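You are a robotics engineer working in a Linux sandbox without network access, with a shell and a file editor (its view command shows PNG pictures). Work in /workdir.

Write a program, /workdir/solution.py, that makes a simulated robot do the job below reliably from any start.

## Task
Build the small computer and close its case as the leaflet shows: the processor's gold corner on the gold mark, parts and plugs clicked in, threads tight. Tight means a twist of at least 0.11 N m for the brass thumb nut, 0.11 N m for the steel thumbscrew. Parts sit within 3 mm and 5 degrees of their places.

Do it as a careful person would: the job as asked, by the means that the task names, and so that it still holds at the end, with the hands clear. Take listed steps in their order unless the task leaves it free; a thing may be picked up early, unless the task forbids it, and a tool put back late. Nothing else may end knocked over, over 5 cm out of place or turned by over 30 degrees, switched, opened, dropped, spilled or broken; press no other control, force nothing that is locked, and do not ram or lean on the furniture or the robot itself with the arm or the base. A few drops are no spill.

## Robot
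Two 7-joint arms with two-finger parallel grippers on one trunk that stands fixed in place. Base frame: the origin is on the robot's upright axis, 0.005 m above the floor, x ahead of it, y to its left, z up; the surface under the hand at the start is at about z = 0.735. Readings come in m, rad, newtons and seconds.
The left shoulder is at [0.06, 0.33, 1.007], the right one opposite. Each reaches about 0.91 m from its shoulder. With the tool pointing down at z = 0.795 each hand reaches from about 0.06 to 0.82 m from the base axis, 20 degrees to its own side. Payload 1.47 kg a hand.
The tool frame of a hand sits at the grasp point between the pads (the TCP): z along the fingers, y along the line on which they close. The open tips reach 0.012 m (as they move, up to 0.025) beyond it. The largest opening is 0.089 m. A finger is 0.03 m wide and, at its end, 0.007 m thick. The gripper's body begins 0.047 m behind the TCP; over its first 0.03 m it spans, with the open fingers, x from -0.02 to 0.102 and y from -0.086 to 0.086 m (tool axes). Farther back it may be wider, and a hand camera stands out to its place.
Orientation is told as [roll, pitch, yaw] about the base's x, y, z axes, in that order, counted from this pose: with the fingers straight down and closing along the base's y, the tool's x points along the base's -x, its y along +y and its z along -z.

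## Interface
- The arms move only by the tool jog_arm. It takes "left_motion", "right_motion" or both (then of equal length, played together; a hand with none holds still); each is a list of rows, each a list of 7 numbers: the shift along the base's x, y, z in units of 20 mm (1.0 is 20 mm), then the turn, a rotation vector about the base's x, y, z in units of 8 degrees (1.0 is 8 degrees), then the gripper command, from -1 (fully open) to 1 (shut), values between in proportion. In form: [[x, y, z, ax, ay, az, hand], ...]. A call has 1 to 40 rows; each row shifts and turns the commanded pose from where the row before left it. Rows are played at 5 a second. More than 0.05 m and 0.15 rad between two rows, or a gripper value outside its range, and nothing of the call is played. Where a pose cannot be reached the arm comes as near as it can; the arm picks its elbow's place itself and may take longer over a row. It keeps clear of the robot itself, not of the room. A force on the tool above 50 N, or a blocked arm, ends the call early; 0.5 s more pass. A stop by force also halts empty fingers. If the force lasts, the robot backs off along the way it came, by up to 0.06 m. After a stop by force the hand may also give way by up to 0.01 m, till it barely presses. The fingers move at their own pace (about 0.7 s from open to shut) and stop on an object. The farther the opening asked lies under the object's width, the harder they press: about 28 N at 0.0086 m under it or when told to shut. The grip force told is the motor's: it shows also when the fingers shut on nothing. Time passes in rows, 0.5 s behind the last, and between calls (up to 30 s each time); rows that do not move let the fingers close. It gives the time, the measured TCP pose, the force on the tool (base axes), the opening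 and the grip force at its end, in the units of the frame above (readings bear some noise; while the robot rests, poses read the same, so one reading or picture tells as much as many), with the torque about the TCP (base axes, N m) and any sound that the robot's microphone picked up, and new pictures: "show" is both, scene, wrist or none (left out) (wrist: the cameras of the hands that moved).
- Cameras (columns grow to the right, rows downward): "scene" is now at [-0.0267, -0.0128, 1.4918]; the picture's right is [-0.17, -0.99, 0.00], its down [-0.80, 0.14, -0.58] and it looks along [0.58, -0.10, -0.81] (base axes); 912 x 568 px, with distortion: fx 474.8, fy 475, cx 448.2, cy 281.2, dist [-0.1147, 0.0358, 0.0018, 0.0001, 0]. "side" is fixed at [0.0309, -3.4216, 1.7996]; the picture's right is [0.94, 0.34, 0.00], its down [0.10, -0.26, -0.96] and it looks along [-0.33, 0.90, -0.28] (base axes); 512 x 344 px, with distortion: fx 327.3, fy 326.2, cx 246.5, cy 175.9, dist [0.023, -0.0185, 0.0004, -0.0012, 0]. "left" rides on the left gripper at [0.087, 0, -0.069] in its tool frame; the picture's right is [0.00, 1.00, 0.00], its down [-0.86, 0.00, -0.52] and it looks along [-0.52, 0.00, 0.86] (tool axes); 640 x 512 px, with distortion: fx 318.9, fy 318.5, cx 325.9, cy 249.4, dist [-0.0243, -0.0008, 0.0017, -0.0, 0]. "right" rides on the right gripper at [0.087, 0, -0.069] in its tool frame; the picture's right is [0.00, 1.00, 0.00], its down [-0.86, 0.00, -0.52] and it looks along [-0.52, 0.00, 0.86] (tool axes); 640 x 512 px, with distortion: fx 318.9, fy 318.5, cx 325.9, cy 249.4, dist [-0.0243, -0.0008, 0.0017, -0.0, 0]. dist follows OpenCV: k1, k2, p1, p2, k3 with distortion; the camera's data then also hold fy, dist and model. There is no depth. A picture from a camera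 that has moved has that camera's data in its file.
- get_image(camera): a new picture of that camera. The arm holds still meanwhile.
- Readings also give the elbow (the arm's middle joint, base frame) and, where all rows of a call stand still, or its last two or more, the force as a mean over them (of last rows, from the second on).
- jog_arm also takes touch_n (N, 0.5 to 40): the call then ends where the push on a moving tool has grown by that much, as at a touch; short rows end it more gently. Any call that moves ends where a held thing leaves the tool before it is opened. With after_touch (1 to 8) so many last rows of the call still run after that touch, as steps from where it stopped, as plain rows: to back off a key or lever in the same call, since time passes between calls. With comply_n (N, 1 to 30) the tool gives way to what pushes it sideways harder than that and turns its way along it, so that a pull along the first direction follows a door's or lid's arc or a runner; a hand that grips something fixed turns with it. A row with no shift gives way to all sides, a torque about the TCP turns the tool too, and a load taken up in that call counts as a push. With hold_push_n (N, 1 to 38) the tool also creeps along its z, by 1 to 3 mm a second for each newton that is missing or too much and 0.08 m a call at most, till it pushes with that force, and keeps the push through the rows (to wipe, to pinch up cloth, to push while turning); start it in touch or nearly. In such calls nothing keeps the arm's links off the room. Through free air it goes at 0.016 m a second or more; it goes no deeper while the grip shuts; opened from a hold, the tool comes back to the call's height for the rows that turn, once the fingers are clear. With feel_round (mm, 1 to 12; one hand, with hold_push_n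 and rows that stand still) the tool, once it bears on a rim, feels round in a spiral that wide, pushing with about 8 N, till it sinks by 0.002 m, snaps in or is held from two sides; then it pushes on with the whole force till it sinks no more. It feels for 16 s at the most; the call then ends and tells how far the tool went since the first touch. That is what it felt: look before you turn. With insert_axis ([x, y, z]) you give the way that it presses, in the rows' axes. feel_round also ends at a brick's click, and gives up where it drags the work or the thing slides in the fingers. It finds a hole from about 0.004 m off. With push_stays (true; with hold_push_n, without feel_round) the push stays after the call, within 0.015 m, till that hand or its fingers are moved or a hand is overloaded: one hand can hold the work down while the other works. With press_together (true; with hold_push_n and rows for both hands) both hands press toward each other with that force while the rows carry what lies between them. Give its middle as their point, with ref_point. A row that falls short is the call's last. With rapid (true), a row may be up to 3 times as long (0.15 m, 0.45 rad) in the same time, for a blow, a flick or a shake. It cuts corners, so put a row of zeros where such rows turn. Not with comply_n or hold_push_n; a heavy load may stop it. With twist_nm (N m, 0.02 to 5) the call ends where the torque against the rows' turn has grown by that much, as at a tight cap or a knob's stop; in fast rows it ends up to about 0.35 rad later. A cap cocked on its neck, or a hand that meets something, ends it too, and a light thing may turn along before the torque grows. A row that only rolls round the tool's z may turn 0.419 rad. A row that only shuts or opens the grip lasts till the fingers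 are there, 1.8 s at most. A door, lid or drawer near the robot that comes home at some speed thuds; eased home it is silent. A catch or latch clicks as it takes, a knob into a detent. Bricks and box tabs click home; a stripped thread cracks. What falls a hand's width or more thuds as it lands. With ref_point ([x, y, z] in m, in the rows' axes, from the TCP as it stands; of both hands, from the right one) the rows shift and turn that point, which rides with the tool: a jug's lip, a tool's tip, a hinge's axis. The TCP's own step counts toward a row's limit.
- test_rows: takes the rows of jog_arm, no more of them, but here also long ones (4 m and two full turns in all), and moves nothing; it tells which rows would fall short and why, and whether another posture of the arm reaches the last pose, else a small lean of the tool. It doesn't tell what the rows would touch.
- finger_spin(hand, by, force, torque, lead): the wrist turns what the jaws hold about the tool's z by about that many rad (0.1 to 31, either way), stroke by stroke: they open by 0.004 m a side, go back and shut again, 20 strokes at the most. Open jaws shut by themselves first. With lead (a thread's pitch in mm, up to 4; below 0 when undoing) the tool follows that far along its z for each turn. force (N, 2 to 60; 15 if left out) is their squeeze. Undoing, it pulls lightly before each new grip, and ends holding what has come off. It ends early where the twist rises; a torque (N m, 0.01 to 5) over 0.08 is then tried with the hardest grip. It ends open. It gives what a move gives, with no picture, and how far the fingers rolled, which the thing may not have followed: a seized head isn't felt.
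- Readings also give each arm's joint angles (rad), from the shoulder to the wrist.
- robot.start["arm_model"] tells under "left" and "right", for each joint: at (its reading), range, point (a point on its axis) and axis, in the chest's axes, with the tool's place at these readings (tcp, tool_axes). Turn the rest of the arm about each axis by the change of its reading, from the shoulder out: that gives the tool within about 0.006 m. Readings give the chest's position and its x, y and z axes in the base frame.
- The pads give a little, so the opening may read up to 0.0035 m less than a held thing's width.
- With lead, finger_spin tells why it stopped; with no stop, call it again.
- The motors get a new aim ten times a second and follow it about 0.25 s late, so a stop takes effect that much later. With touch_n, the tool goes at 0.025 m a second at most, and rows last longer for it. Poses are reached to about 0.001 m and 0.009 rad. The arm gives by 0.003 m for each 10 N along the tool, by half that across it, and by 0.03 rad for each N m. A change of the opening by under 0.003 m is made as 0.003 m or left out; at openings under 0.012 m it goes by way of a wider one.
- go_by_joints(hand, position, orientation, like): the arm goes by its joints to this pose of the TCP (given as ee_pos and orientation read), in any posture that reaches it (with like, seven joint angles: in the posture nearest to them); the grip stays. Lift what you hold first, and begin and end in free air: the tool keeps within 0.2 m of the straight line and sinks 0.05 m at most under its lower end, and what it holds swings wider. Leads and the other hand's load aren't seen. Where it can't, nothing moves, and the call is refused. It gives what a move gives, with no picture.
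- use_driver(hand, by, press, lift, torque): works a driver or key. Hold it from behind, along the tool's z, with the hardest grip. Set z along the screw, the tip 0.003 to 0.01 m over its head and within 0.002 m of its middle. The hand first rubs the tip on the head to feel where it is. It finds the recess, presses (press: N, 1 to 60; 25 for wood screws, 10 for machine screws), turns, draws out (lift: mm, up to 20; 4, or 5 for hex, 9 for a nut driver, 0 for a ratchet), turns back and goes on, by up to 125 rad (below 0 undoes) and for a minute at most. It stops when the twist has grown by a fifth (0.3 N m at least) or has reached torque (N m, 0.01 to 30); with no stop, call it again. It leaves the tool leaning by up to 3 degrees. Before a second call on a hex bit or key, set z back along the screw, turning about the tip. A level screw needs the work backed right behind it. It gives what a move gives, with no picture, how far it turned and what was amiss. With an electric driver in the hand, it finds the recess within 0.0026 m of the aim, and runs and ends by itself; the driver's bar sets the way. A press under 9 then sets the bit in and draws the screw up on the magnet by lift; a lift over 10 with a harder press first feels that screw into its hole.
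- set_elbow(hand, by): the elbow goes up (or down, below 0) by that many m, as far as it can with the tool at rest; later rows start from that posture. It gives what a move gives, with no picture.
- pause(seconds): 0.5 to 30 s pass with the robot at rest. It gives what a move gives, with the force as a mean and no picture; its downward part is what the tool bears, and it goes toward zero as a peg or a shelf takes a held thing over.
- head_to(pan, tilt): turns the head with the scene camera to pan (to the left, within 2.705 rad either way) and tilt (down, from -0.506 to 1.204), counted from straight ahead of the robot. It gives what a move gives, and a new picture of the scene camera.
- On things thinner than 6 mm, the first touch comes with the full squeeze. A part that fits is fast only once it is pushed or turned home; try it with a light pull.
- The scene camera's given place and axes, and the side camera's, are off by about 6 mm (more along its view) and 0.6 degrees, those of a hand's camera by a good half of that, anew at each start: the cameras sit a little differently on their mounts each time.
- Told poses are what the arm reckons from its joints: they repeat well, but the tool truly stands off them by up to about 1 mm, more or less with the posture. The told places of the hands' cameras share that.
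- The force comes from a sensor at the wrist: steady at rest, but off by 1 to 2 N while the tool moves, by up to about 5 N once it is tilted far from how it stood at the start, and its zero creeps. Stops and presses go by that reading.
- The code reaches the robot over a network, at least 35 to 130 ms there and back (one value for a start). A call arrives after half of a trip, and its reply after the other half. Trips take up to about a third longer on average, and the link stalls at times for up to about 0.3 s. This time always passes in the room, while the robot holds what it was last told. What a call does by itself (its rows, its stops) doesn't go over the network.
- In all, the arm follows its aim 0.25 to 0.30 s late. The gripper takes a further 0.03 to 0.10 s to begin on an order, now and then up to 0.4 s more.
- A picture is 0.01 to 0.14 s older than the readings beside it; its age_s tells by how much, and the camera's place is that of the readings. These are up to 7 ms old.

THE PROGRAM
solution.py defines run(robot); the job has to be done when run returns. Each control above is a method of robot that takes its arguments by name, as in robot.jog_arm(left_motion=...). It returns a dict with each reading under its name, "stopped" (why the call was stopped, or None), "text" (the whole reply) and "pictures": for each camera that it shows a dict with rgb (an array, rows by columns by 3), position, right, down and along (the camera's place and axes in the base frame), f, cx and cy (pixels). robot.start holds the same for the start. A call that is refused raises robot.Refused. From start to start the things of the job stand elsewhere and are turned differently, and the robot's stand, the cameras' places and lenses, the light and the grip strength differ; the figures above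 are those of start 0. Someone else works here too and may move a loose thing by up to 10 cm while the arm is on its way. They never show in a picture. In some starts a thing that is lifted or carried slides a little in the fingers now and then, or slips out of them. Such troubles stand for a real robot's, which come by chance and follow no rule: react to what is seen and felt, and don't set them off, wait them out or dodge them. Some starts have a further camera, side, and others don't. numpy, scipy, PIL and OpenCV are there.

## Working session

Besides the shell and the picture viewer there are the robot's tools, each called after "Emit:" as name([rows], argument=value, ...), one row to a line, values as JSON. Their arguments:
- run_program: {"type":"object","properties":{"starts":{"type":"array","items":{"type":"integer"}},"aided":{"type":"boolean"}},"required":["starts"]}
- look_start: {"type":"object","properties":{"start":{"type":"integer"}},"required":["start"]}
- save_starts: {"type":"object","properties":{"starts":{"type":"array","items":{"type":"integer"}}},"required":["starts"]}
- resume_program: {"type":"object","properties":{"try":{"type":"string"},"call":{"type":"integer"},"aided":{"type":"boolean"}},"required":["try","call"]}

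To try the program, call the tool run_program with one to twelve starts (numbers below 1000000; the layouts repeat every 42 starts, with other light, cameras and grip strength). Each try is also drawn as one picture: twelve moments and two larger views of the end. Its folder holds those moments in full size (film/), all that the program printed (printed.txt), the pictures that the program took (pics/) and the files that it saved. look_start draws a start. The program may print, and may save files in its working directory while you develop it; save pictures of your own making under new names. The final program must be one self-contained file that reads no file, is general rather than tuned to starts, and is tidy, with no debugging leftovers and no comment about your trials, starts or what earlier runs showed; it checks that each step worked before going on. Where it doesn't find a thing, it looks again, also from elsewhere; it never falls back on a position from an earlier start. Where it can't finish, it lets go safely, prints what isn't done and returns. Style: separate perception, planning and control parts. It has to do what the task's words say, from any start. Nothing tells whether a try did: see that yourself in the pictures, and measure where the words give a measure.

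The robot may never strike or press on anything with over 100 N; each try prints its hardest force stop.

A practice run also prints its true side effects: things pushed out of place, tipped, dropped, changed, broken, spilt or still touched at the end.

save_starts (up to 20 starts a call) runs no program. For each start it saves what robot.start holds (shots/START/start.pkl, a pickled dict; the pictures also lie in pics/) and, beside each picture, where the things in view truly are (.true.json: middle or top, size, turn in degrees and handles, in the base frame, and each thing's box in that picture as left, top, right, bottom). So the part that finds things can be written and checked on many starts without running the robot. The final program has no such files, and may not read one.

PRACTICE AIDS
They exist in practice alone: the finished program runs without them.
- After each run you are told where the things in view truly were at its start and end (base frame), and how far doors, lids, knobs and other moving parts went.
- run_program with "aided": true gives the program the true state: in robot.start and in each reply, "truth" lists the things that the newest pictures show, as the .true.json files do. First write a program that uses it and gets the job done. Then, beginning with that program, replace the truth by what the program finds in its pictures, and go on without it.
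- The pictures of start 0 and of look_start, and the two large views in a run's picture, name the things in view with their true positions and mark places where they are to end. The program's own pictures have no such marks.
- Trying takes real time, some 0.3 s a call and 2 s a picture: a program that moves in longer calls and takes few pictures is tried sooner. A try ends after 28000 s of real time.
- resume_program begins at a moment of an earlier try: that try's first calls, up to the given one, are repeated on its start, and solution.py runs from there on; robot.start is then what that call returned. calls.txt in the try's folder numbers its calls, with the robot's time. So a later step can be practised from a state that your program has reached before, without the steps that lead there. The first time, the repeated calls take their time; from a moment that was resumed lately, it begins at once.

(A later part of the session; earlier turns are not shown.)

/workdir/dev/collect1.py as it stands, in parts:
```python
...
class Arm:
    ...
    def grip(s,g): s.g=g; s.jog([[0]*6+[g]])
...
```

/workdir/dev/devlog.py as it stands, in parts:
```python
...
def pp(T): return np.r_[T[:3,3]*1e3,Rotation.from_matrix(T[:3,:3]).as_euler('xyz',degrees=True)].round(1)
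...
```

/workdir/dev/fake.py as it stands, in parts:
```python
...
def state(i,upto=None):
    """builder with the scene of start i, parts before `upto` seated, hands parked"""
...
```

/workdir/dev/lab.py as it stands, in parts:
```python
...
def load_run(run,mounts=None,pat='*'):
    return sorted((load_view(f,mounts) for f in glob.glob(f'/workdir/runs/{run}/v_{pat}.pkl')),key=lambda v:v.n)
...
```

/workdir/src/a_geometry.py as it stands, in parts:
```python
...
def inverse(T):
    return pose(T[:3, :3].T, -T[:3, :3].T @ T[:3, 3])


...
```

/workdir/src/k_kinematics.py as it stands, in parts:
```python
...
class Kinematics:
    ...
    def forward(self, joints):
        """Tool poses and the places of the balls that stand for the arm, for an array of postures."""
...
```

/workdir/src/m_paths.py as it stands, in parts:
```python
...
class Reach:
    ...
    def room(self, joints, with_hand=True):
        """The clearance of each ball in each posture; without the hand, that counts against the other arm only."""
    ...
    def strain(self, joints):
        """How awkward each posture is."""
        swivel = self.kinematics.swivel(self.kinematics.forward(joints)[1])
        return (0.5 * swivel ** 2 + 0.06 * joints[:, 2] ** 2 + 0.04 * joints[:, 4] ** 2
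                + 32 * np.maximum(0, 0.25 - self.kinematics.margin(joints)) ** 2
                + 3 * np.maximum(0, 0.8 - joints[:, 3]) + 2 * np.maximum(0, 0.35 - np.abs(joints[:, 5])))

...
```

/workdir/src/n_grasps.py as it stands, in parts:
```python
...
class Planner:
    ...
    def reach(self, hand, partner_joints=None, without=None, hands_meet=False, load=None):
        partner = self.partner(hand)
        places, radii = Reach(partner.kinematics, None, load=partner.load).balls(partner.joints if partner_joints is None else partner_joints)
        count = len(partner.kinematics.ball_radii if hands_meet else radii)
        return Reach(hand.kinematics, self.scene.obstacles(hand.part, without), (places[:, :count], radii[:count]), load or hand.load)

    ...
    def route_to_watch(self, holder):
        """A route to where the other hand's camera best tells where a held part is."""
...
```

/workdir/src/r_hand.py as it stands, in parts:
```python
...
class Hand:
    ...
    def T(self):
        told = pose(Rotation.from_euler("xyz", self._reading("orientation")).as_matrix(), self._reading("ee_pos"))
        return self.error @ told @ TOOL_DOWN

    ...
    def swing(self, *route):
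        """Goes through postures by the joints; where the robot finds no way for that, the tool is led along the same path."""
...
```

View /tmp/m.png

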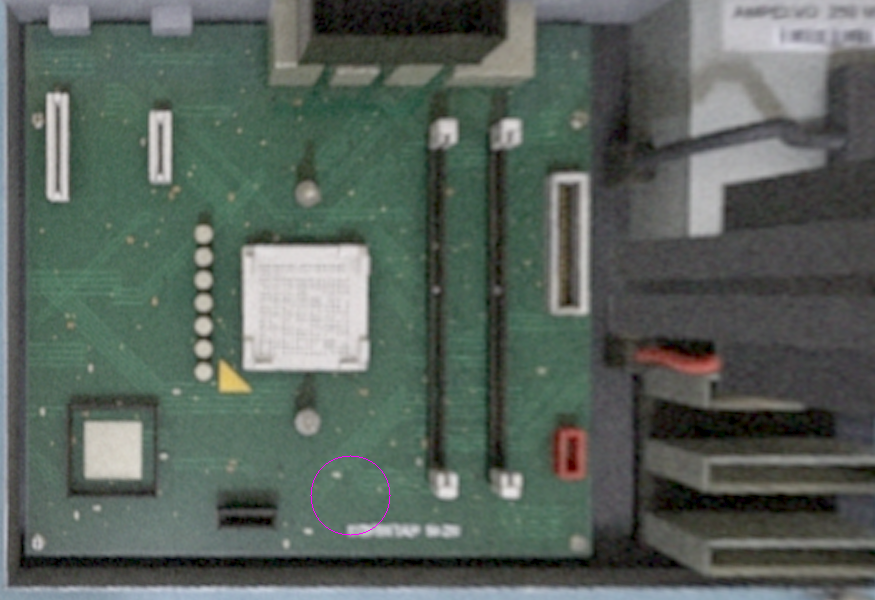

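```bash
cd /workdir; for s in 8 1; do echo "== $s"; sed -n '/^PART rear thumb/,/^PART front/p' runs/017_start$s/log.txt | grep -E "stroke|FAIL|started|RESULT|centre|heard|down|wiggled" | cut -c1-150 | awk 'NR<7 || /True|heard|RESULT|FAIL/ || NR%6==0'; done; for s in 5 4 9 14; do echo "== $s"; grep -vE "^      #|anchor|swept|spots|^search|settle|watch $|^  File|^    [a-z]*[ .:(]|^ *[~^]|stroke.*False" runs/017_start$s/log.txt | cut -c1-130 | head -30; done
```

```text
== 8
FAILED <run_path>.Failed: it slipped out of the fingers
FAILED <run_path>.Failed: the left hand was stopped on its way
  down? [-0.02 -0.12  4.5   0.17 -0.12  0.04]
  started [  0.71   0.44   4.1   -0.22   0.07 -92.04]
  centre by [1.25 0.97 1.36 0.9  0.82 0.01]
  stroke 1 False turned 1.60 F [ 3.5 -0.7  0.3] M [-0.13 -0.08  0.  ] [0.05 0.09 0.02]
  stroke 7 False turned 1.60 F [ 1.   0.5 -0.1] M [-0.08 -0.01  0.01] [ 0.01  0.07 -0.03]
  stroke 13 False turned 1.60 F [ 1.   0.4 -0.2] M [-0.08  0.05 -0.01] [ 0.03  0.04 -0.02]
  stroke 19 False turned 1.60 F [0.1 0.6 0.6] M [-0.1  -0.04 -0.02] [0.05 0.06 0.  ]
  stroke 23 True turned 1.12 F [0.5 1.2 0. ] M [-0.19 -0.02  0.01] [ 0.05  0.09 -0.15]
  stroke 24 True turned 0.07 F [-0.6  0.7  0.7] M [-0.06  0.04  0.01] [-0.09 -0.02 -0.1 ]
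  RESULT rear thumb nut [ 0.01 -0.09  0.62  0.04  0.43 -0.  ]
== 1
  down? [ 0.38 -0.17  4.88  0.09 -0.09 -0.25]
  started [  0.76   0.97   4.77   0.33   0.12 -91.53]
  centre by [ 1.83  0.77  2.69 -0.41  0.14 -0.  ]
  stroke 1 False turned 1.60 F [ 2.5 -0.8  0.5] M [0.06 0.07 0.  ] [-0.03 -0.11  0.02]
  stroke 2 False turned 1.60 F [ 3.7 -1.4  0.2] M [0.09 0.1  0.02] [-0.02  0.04 -0.02]
  stroke 3 False turned 1.60 F [ 3.4 -2.2  0.4] M [ 0.07  0.07 -0.01] [ 0.06 -0.01  0.04]
  stroke 9 False turned 1.60 F [ 5.4 -0.8  0.2] M [0.11 0.1  0.01] [-0.01 -0.21 -0.01]
  stroke 15 False turned 1.59 F [ 4.9 -2.   0.4] M [0.11 0.12 0.  ] [0.01 0.01 0.01]
  stroke 21 False turned 1.60 F [ 5.1 -0.8  0. ] M [0.14 0.11 0.  ] [-0.03 -0.01  0.02]
  stroke 23 True turned 1.14 F [ 1.7 -0.6  0.3] M [0.09 0.13 0.02] [ 0.05 -0.03 -0.13]
  stroke 24 True turned 0.25 F [ 0.7 -0.4  0.2] M [0.11 0.04 0.01] [-0.03  0.04 -0.11]
  RESULT rear thumb nut [-1.95  2.1  -2.23  1.9   0.58  0.  ]
== 5
survey cpu 0.488735228
PART hood cpu 0
  draw case
  pick right 20 cost 14.46 width 18.0 open 35.9 [819.9 -71.5 765.9 180.  -24.2 -11.2]
  set aside [ 433.7 -369.5  766.5 -180.   -24.2   -9. ]
REFUSED right go_by_joints [-0.4   0.59  0.63  1.63  0.56  0.38 -0.07] {'hand': array('right', dtype='<U5'), 'position': array([ 0
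REFUSED right go_by_joints [-0.93 -0.83  0.81  2.71  0.87  0.78 -0.57] {'hand': array('right', dtype='<U5'), 'position': array([ 0
  pick right 0 cost 1.27 width 17.4 open 35.3 [ 725.9 -427.1  889.  -180.    -0.    16.3]
  seat cost 0.17 open 35.3 [ 583.7  -37.4  894.5 -180.    -0.1   81.6]
  over seat [  1.66  -0.75 125.87   0.06  -0.13  -0.14]
  down? [ 1.14  0.22  0.61 -0.11  0.21 -0.14]
  FELT hood [ 1.14  0.22  0.61 -0.11  0.21 -0.14]
  RESULT hood [ 1.57  0.63  0.54 -0.01 -0.05 -0.04]
PART left thumbscrew cpu 50
  pick right 16 cost 5.04 width 3.5 open 21.4 [ 453.3 -372.7  768.8 -180.    -4.5   -9.4]
FAILED <run_path>.Failed: it is not in the fingers
FAILED <run_path>.Failed: it is not in the fingers
FAILED <run_path>.Failed: it is not in the fingers
GAVE UP Traceback (most recent call last):
<run_path>.Failed: it is not in the fingers

  set aside [ 433.9 -369.4  767.6 -180.    -4.5   -8.8]
PART right thumbscrew cpu 72
  pick right 13 cost 6.45 width 18.0 open 35.9 [ 509.8 -299.2  766.5  180.     0.   -13.8]
  hand over 16 cost 6.40 + 1.07 [558.  146.8 937.6 120.    0.4 179.9] [592.8 184.  936.7 120.    0.3   0.5]
FAILED <run_path>.Failed: it is not in the fingers
FAILED <run_path>.Failed: it is not in the fingers
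FAILED <run_path>.Failed: it is not in the fingers
GAVE UP Traceback (most recent call last):
<run_path>.Failed: it is not in the fingers
== 4
survey cpu 0.425780293
PART hood cpu 0
  pick right 3 cost 1.97 width 17.4 open 35.3 [ 647.4 -422.1  899.6 -180.    21.8   81. ]
  seat cost 0.12 open 35.3 [561.   11.3 904.3 180.   21.8 -75.8]
  over seat [  0.1   -1.26 125.35  -0.05  -0.24   0.32]
  down? [ 2.06  0.4   5.19  0.07 -0.4   0.25]
  wiggled 0.6 [ 1.11  0.48  5.03  0.07 -0.03  0.12] [ 0.05 -0.02  0.24]
  wiggled 1.2 [ 1.23  0.24  4.61 -0.05 -0.03  0.12] [ 0.12 -0.3   0.06]
  wiggled 1.8 [ 1.03  0.2   3.88 -0.16  0.08 -0.07] [-0.1  -0.11  0.04]
  wiggled 2.6 [0.67 0.81 2.71 0.01 0.03 0.14] [-0.04  0.    0.15]
  down? [ 0.26  0.39  1.36 -0.28  0.13  0.18]
  FELT hood [ 0.26  0.39  1.36 -0.28  0.13  0.18]
  RESULT hood [ 0.9   1.03  0.92  0.01 -0.11  0.24]
PART left thumbscrew cpu 38
  pick right 17 cost 7.52 width 3.5 open 7.8 [ 535.9 -218.9  773.1  150.     0.   170.8]
  hand over 0 cost 3.57 + 1.04 [472.3 171.4 919.4 178.3 -43.7  92.4] [471.4 220.5 936.2 154.3 -36.7 -51.2]
  seat cost 0.82 open 35.9 [ 650.2  123.1  899.9  180.    -0.2 -105.8]
  over seat [-0.49 -0.49 15.44  0.22  1.58 -0.27]
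  down? [ 0.43  0.33  3.76  0.28  0.09 -0.15]
  FELT left thumbscrew [ 0.43  0.33  3.76  0.28  0.09 -0.15]
  started [ -1.17  -1.     2.25   0.3    0.24 -91.89]
  centre by [-0.02  1.13  2.15 -0.11  1.01 -0.  ]
  stroke 23 True turned 0.84 F [ 0.   0.4 -0.1] M [-0.03  0.05  0.  ] [ 0.02 -0.06  0.03]
  stroke 24 True turned 0.05 F [ 0.   1.2 -0.1] M [ 0.   -0.01  0.02] [-0.06  0.01 -0.06]
  RESULT left thumbscrew [-1.06  0.56 -0.51 -0.25 -0.56  0.  ]
PART right thumbscrew cpu 49
  pick right 20 cost 10.14 width 18.0 open 35.9 [354.3 210.1 773.6 180.    0.  172. ]
  pick right 20 cost 10.09 width 18.0 open 35.9 [346.2 210.9 773.6 180.    0.  149.1]
FAILED <run_path>.Failed: the fingers missed it
  pick left 20 cost 10.73 width 18.0 open 35.9 [347.4 212.8 773.6 180.    0.  151.2]
== 9
survey cpu 0.44130861
PART hood cpu 0
  pick right 20 cost 7.88 width 10.0 open 27.9 [ 423.1 -264.4  766.8 -149.     0.    38.3]
  set aside [ 438.8 -341.6  770.1  180.     0.    90. ]
  pick right 1 cost 1.50 width 17.4 open 35.3 [ 656.8 -428.9  883.   180.    -0.    40.4]
  seat cost 0.17 open 35.3 [ 519.8  -62.   888.  -180.    -0.1  -79.6]
  over seat [ -0.41  -5.99 122.87  -2.73   0.14  -0.26]
  over seat [  0.71   5.13 123.85   2.79  -0.42   0.25]
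  over seat [  0.4   -0.77 124.89  -0.02  -0.01  -0.39]
  down? [ 0.36 -0.1   0.37 -0.02  0.16 -0.04]
  FELT hood [ 0.36 -0.1   0.37 -0.02  0.16 -0.04]
  RESULT hood [ 0.91  0.81  1.15  0.18 -0.05 -0.04]
PART left thumbscrew cpu 34
  pick left 16 cost 3.60 width 3.5 open 21.4 [ 353.4 -285.8  759.6 -180.     0.  -145.1]
FAILED <run_path>.Failed: it is not in the fingers
FAILED <run_path>.Failed: it is not in the fingers
  hand over 0 cost 3.59 + 0.99 [ 445.2  155.5  910.  -134.8   35.5  120.8] [ 455.3  107.9  925.8 -134.9  -35.7   59.6]
  seat cost 0.84 open 35.9 [ 616.9   37.   883.7 -180.    -0.1   40.4]
  over seat [ 2.01  0.22 16.46 -0.13 -0.43  0.03]
  down? [ 0.59  0.24  7.57  0.04 -0.03  0.03]
  wiggled 0.6 [ 0.02 -0.17  6.67 -0.07 -0.2   0.03] [-0.03  0.03  0.  ]
  down? [ 0.02 -0.11  6.67 -0.07 -0.31  0.03]
  wiggled 1.2 [ 0.58  0.88  6.27  0.16 -0.09 -0.03] [-0.07  0.02  0.  ]
  FELT left thumbscrew [ 0.65  0.96  6.17  0.16 -0.09 -0.03]
  started [  2.07   1.65   3.67   0.26   0.1  -92.06]
  centre by [-0.51 -2.01  2.84  0.04 -1.08 -0.  ]
  stroke 23 True turned 1.08 F [ 0.4 -0.7 -0.4] M [-0.12 -0.01 -0.01] [ 0.02  0.04 -0.08]
  stroke 24 True turned 0.04 F [ 0.5 -0.5  0. ] M [-0.18 -0.08  0.  ] [ 0.06  0.04 -0.06]
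  RESULT left thumbscrew [ 5.18  0.57 -3.76 -2.02 -1.21  0.  ]
PART right thumbscrew cpu 66
== 14
survey cpu 0.454841369
PART hood cpu 0
  pick left 20 cost 7.09 width 10.0 open 18.8 [457.2 -23.1 787.6 180.   14.  -74.9]
  set aside [476.4 154.7 787.5 180.   14.  -73.6]
  pick right 0 cost 1.13 width 17.4 open 35.3 [ 539.7 -444.5  897.8 -180.     0.   -17.5]
  seat cost 0.17 open 35.3 [584.3 -68.5 903.2 180.   -0.3  75.6]
  over seat [  0.85   0.35 126.65   0.34  -0.17   0.36]
  down? [ 0.76  0.43  1.52  0.05 -0.    0.02]
  FELT hood [ 0.76  0.43  1.52  0.05 -0.    0.02]
  RESULT hood [ 1.22  0.3   0.82  0.1  -0.11 -0.05]
PART left thumbscrew cpu 31
  pick left 16 cost 5.13 width 3.5 open 21.4 [ 454.2  141.4  774.5 -180.     0.  -165.6]
FAILED <run_path>.Failed: it is not in the fingers
  hand over 7 cost 5.05 + 0.96 [ 586.7  162.6  919.7 -162.8   36.   118. ] [ 603.1  113.5  934.4 -144.    17.2  -22.3]
  seat cost 1.20 open 35.9 [711.3 -23.2 901.  180.  -26.   45.6]
  over seat [-0.52  1.05 18.07  1.73  2.68  0.05]
  over seat [ 0.01  0.05 16.46 -0.06 -0.12  0.06]
  down? [-0.49  0.34  4.45  0.04 -0.07  0.11]
  FELT left thumbscrew [-0.49  0.34  4.45  0.04 -0.07  0.11]
  started [ -1.17  -0.64   4.41   0.46   0.24 -91.68]
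  centre by [ 0.21 -1.    3.31  1.45 -2.56 -0.03]
  stroke 23 True turned 1.30 F [0.5 0.4 0.5] M [-0.08  0.16  0.06] [ 0.11 -0.08 -0.14]
  stroke 24 True turned 0.02 F [0.8 0.9 0.6] M [-0.16  0.1   0.  ] [ 0.17  0.11 -0.03]
  RESULT left thumbscrew [-1.1   0.65  0.46 -0.32 -0.14 -0.  ]
PART right thumbscrew cpu 50
  pick left 10 cost 4.25 width 18.0 open 35.9 [ 373.9 -212.4  773.   180.     0.    82. ]
  hand over 0 cost 3.81 + 0.89 [ 595.3  158.9  929.9 -179.8   45.3   90.3] [ 596.   115.3  944.4 -134.7   -0.     0. ]
  seat cost 0.83 open 35.9 [ 675.3 -173.5  899.1 -180.    -0.1  -44.4]
  over seat [-15.78  24.32  14.28   1.23   3.27   7.12]
  over seat [-0.09 -0.23 16.63  0.01  0.38  0.09]
```

```bash
cd /workdir; grep -B1 -E "stroke 2[34] True" runs/017_start4/log.txt runs/017_start14/log.txt | grep "#" | cut -c22-330; sed -n '/^PART right thumbscrew/,$p' runs/017_start14/log.txt | sed -n '14,48p' | cut -c1-175
```

```text
xt-      #158 t=376.8 L jog {'twist_nm': 0.16} p [650.2 123.  900.1] err [ 0.  -0.5  0.3] F [ 0.   0.4 -0.1] w 18.2 stopped in row 8 (left hand): the torque grew by the amount asked 
xt-      #162 t=381.8 L jog {'twist_nm': 0.16} p [649.9 123.9 899.8] err [-0.3  0.4 -0. ] F [ 0.   1.2 -0.1] w 18.2 stopped in row 2 (left hand): the torque grew by the amount asked 
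txt-      #176 t=411.3 R jog {'twist_nm': 0.16} p [712.1 -19.6 902.1] err [ 0.3 -3.1  1.6] F [0.5 0.4 0.5] w 17.6 stopped in row 13 (right hand): the torque grew by the amount asked 
txt-      #180 t=418.1 R jog {'twist_nm': 0.16} p [712.  -22.3 900.6] err [ 0.2 -5.8  0.1] F [0.8 0.9 0.6] w 17.6 stopped in row 2 (right hand): the torque grew by the amount asked 
txt-      #320 t=728.4 R jog {'twist_nm': 0.16} p [ 683.  -145.8  898.4] err [-2.  -0.4 -0.2] F [0.7 0.7 0.1] w 17.6 stopped in row 10 (right hand): the torque grew by the amount asked 
txt-      #324 t=734.1 R jog {'twist_nm': 0.16} p [ 685.  -146.   898.7] err [-0.  -0.6  0.1] F [ 0.2  0.3 -0.1] w 17.6 stopped in row 3 (right hand): the torque grew by the amount asked 
      #195 t=447.7 L jog  p [ 374.3 -211.9  902.9] err [ 0.3  0.2 -0. ] F [-0.4  0.2 -0.1] w 18.0  
      #196 t=449.4 L go_  p [ 516.1  -39.5 1063.5] err [ 0.3 -0.1  0. ] F [-0.3  0.4 -0.1] w 18.0  
      #197 t=451.9 L go_  p [595.4 159.  930.5] err [0.1 0.1 0.6] F [-0.1  0.1 -0.1] w 18.0  
      #198 t=453.7 R jog  p [ 399.7 -429.7 1129.8] err [-0.3  0.3 -0.2] F [0.1 0.3 0. ] w 35.6  
      #199 t=455.6 R go_  p [ 596.1   37.4 1022. ] err [-0.3  0.3 -0.2] F [-0.2  1.3 -0.3] w 35.6  
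      #200 t=456.9 R jog  p [596.   90.4 969.5] err [-0.2 -0.1 -0. ] F [-0.1  1.3 -0.3] w 35.6  
    follow right thumbscrew near 0.68 far 0.70 c 0.75 n 57 moved [ 1.38  1.85  0.75 -0.85  0.57  0.58]
      #202 t=457.8 R jog  p [598.5  92.4 971. ] err [ 0.  -0.6  0.1] F [ 0.3  1.1 -0.5] w 35.6  
      #203 t=460.5 R jog {'touch_n': 6} p [597.4 117.1 945.4] err [-0.5 -0.4 -0.5] F [0.1 0.3 0.3] w 35.6  
      #204 t=461.7 R jog  p [597.6 116.7 945.9] err [-0.3 -0.8 -0. ] F [0.2 0.2 0.9] w 17.6  
      #205 t=462.7 L jog  p [595.2 159.1 930.3] err [-0.1  0.2  0.4] F [-0.7  1.  -0.5] w 30.0  
      #206 t=464.1 L jog  p [ 595.1  237.2 1008. ] err [-0.2  0.2  0.7] F [0.  0.2 0.1] w 30.4  
  seat cost 0.83 open 35.9 [ 675.3 -173.5  899.1 -180.    -0.1  -44.4]
      #207 t=466.9 L go_  p [ 399.7  339.8 1130.9] err [-0.3 -0.2  0.9] F [ 0.1  0.3 -0.1] w 30.4  
      #208 t=468.0 R go_  p [ 598.6  117.8 1015.9] err [ 0.5  0.1 -0.1] F [ 0.1  1.4 -1.2] w 17.6  
      #209 t=470.8 R go_  p [ 674.8 -171.9  935.2] err [-0.5  1.6 -0.2] F [0.1 0.1 0.1] w 17.6  
      #210 t=472.6 R jog  p [ 674.8 -173.2  915. ] err [-0.5  0.3 -0.4] F [-0.3 -0.2 -0.5] w 17.6  
      #211 t=474.6 L jog  p [ 399.7  339.8 1129.5] err [-0.3 -0.2 -0.5] F [-0.1  0.3  0.2] w 0.0  
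      #212 t=479.6 L go_  p [131.3 158.6 890.8] err [-0.7  0.3  0.4] F [-0.1  0.2  0.3] w 0.0  
      #213 t=481.3 L go_  p [ 219.6 -123.4  825.3] err [0.1 0.3 0.3] F [0.3 0.8 0.4] w 0.0  
      #214 t=483.1 L go_  p [ 340.5 -329.1  889. ] err [ 0.2 -0.2 -0.1] F [0.2 0.4 0.7] w 0.0  
      #215 t=487.9 L go_  p [ 449.2 -215.5  980.8] err [-0.4 -0.1 -0.3] F [-0.8  0.  -0.1] w 0.0  
      #216 t=491.4 L go_  p [ 542.1 -157.   964.9] err [0.5 0.  0.3] F [-0.5  0.6  0.1] w 0.0  
  watch 
    anchor 0.14 604 [ 0.79  0.45 -1.84 -0.29  0.18 -0.26] 0.06 224 [-0.31 -0.26 -1.43  0.09  0.09 -0.05]
  swept [([616, -32], 0.23)]
search case (0.66 s0.75 c0.58 n1025 [617. -33.])
    anchor 0.77 883 [-0.   -0.52  0.7  -0.08  0.08 -0.05] 0.85 192 [-0.42  0.47  1.08  0.09 -0.09  0.02]
    follow right thumbscrew near 0.53 far 0.61 c 0.53 n 146 moved [-1.48 -0.96  1.6  -1.77  3.   -0.01]
  over seat [-15.78  24.32  14.28   1.23   3.27   7.12]
      #219 t=494.5 R jog  p [ 685.3 -147.7  916.8] err [ 0.2  0.2 -0. ] F [ 0.   0.3 -0.2] w 17.6  
    anchor 0.69 690 [ 0.28 -0.02  0.03  0.05 -0.06  0.  ] 0.86 192 [-0.05  0.02  0.06  0.05 -0.01  0.02]
    follow right thumbscrew near 0.63 far 0.64 c 0.48 n 137 moved [ 0.09  0.09 -0.42 -0.06  0.44 -0.  ]
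  over seat [-0.09 -0.23 16.63  0.01  0.38  0.09]
      #222 t=496.5 R jog  p [ 685.3 -147.4  910.2] err [ 0.1  0.4 -0.3] F [ 0.2  0.4 -0.2] w 17.6  
```

View /workdir/runs/017_start14/film.png

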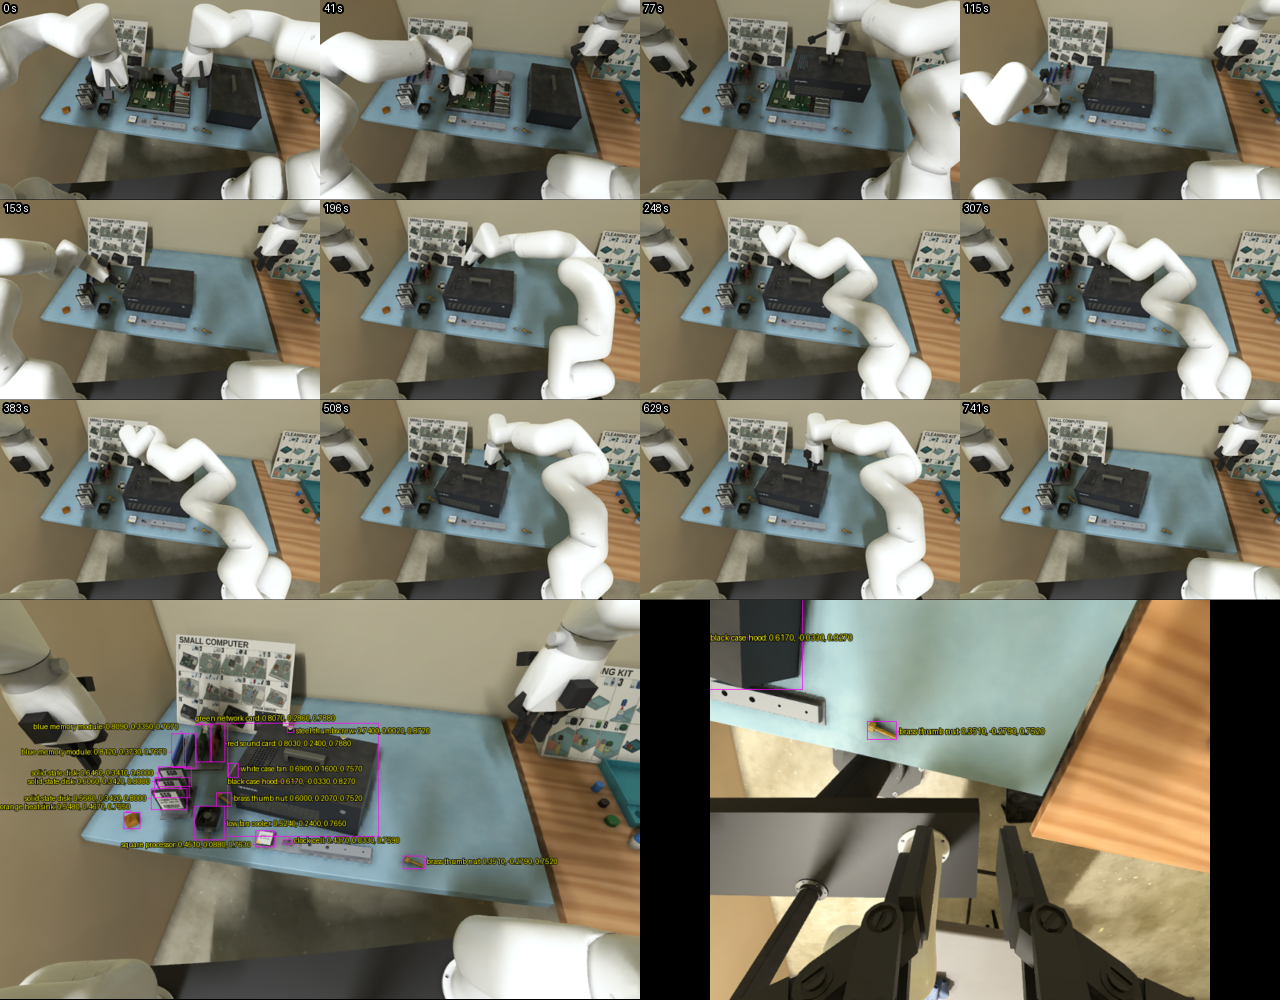

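```bash
cd /workdir; cat > /tmp/t.py <<'P'
exec(open('/workdir/dev/lab.py').read()); exec(open('/workdir/dev/fake.py').read())
log=lambda *a:None
B,S,P,part=state(14,'right thumb'); L,R=B.hands
V={v.n:v for v in load_run('017_start14',None,'21[78]*')}
R.swing(V[217].q); R.part=part; R.grip=part.grips[0]; part.T=R.T@inverse(R.grip.T)
print('reached',V[218].q)
route=P.route_to_watch(R); q0=L.joints; reach=P.reach(L); reach.other_balls=None
for q in route:
    r=reach.room(np.linspace(q0,q,60)); print(q,pp(L.kinematics.forward(q)[0][0]),'dq %.2f'%np.abs(q-q0).max(),'room %.0f ball %d'%(r.min()*1e3,r.min(0).argmin()),'strain',reach.strain(q[None])); q0=q
P
python3 /tmp/t.py
```

```text
reached [ 0.79  1.01  0.7   1.07  1.44 -1.24  0.03]
[-0.1   0.24  0.37  1.52  0.76  0.53  0.07] [ 738.2  128.9 1214.   121.8  -24.5   34.3] dq 1.07 room 132 ball 2 strain [0.04]
[ 0.83  1.04  0.3   1.12  1.33 -1.41 -0.29] [ 608.2  -38.9 1002.3  101.5  -46.8   99.7] dq 1.94 room 50 ball 15 strain [0.11]
[ 1.12  1.13  0.38  1.15  1.07 -1.49  0.03] [ 455.7 -213.4  988.7   89.6  -34.8   85.2] dq 0.32 room 46 ball 15 strain [0.34]
[ 0.84  0.99  0.6   1.05  1.52 -1.2   0.02] [ 542.3 -157.3  965.9  121.6   -7.8   82.5] dq 0.45 room 38 ball 16 strain [0.24]
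```

```bash
cd /workdir; sed -n '/^PART right thumbscrew/,/GAVE/p' runs/017_start4/log.txt | grep -A1 -E "follow|touch_n|FAIL" | grep -v "^--" | cut -c1-150 | head -14; grep -B3 -m1 "slipped" runs/017_start8/log.txt | cut -c1-180; python3 dev/fits.py 017_start4 right-thumbscrew 017_start5 thumbscrew size=180 cols=8 pad=14
```

```text
    follow right thumbscrew near 0.19 far 0.32 c 0.83 n 101 moved [ -5.83   7.21  -0.     0.     0.   -22.86]
  pick right 20 cost 10.09 width 18.0 open 35.9 [346.2 210.9 773.6 180.    0.  149.1]
    follow right thumbscrew near 0.32 far 0.40 c 0.72 n 79 moved [ 0.92  1.4  -0.01 -0.    0.    2.05]
      #173 t=416.6 R jog  p [347.1 212.9 808.8] err [-0.3  0.1  0.2] F [-0.4 -0.1  0.1] w 36.0  
      #174 t=419.2 R jog {'touch_n': 6} p [347.  212.8 773.6] err [-0.4  0.  -0. ] F [-0.3 -0.1  0. ] w 36.0  
      #175 t=420.3 R jog  p [347.  212.8 773.7] err [-0.4  0.   0.1] F [-0.1  0.1  0.4] w 24.1  
FAILED <run_path>.Failed: the fingers missed it
  pick left 20 cost 10.73 width 18.0 open 35.9 [347.4 212.8 773.6 180.    0.  151.2]
    follow right thumbscrew near 0.28 far 0.33 c 0.73 n 79 moved [-0.1   1.03  0.   -0.    0.   11.17]
  pick left 20 cost 10.73 width 18.0 open 35.9 [348.7 216.9 773.6 180.    0.  162.4]
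    follow right thumbscrew near 0.39 far 0.38 c 0.79 n 80 moved [ 0.78 -1.31  0.03 -0.    0.    2.47]
      #187 t=458.0 L jog  p [349.4 216.7 808.4] err [-0.2  0.4 -0.2] F [-0.2  0.6  0.1] w 36.3  
      #188 t=460.6 L jog {'touch_n': 6} p [349.2 216.2 773.1] err [-0.4 -0.1 -0.5] F [-0.1  0.5 -0.1] w 36.3  
      #189 t=461.6 L jog  p [349.2 216.1 773.1] err [-0.4 -0.2 -0.5] F [0.  0.4 0. ] w 20.8  
    follow rear thumb nut near 0.77 far 0.81 c 0.43 n 169 moved [-1.65 -0.2   2.71  0.04  1.61  0.08]
  hand over 3 cost 7.34 + 0.45 [639.2 217.7 830.3 179.9 -51.7 -89.9] [639.4 169.4 852.9 179.9 -51.7  90.1]
      #163 t=342.4 L jog  p [521.6 371.2 805.8] err [-0.2 -0.3 -0.4] F [0.3 0.4 0.2] w 0.8  
FAILED <run_path>.Failed: it slipped out of the fingers
```

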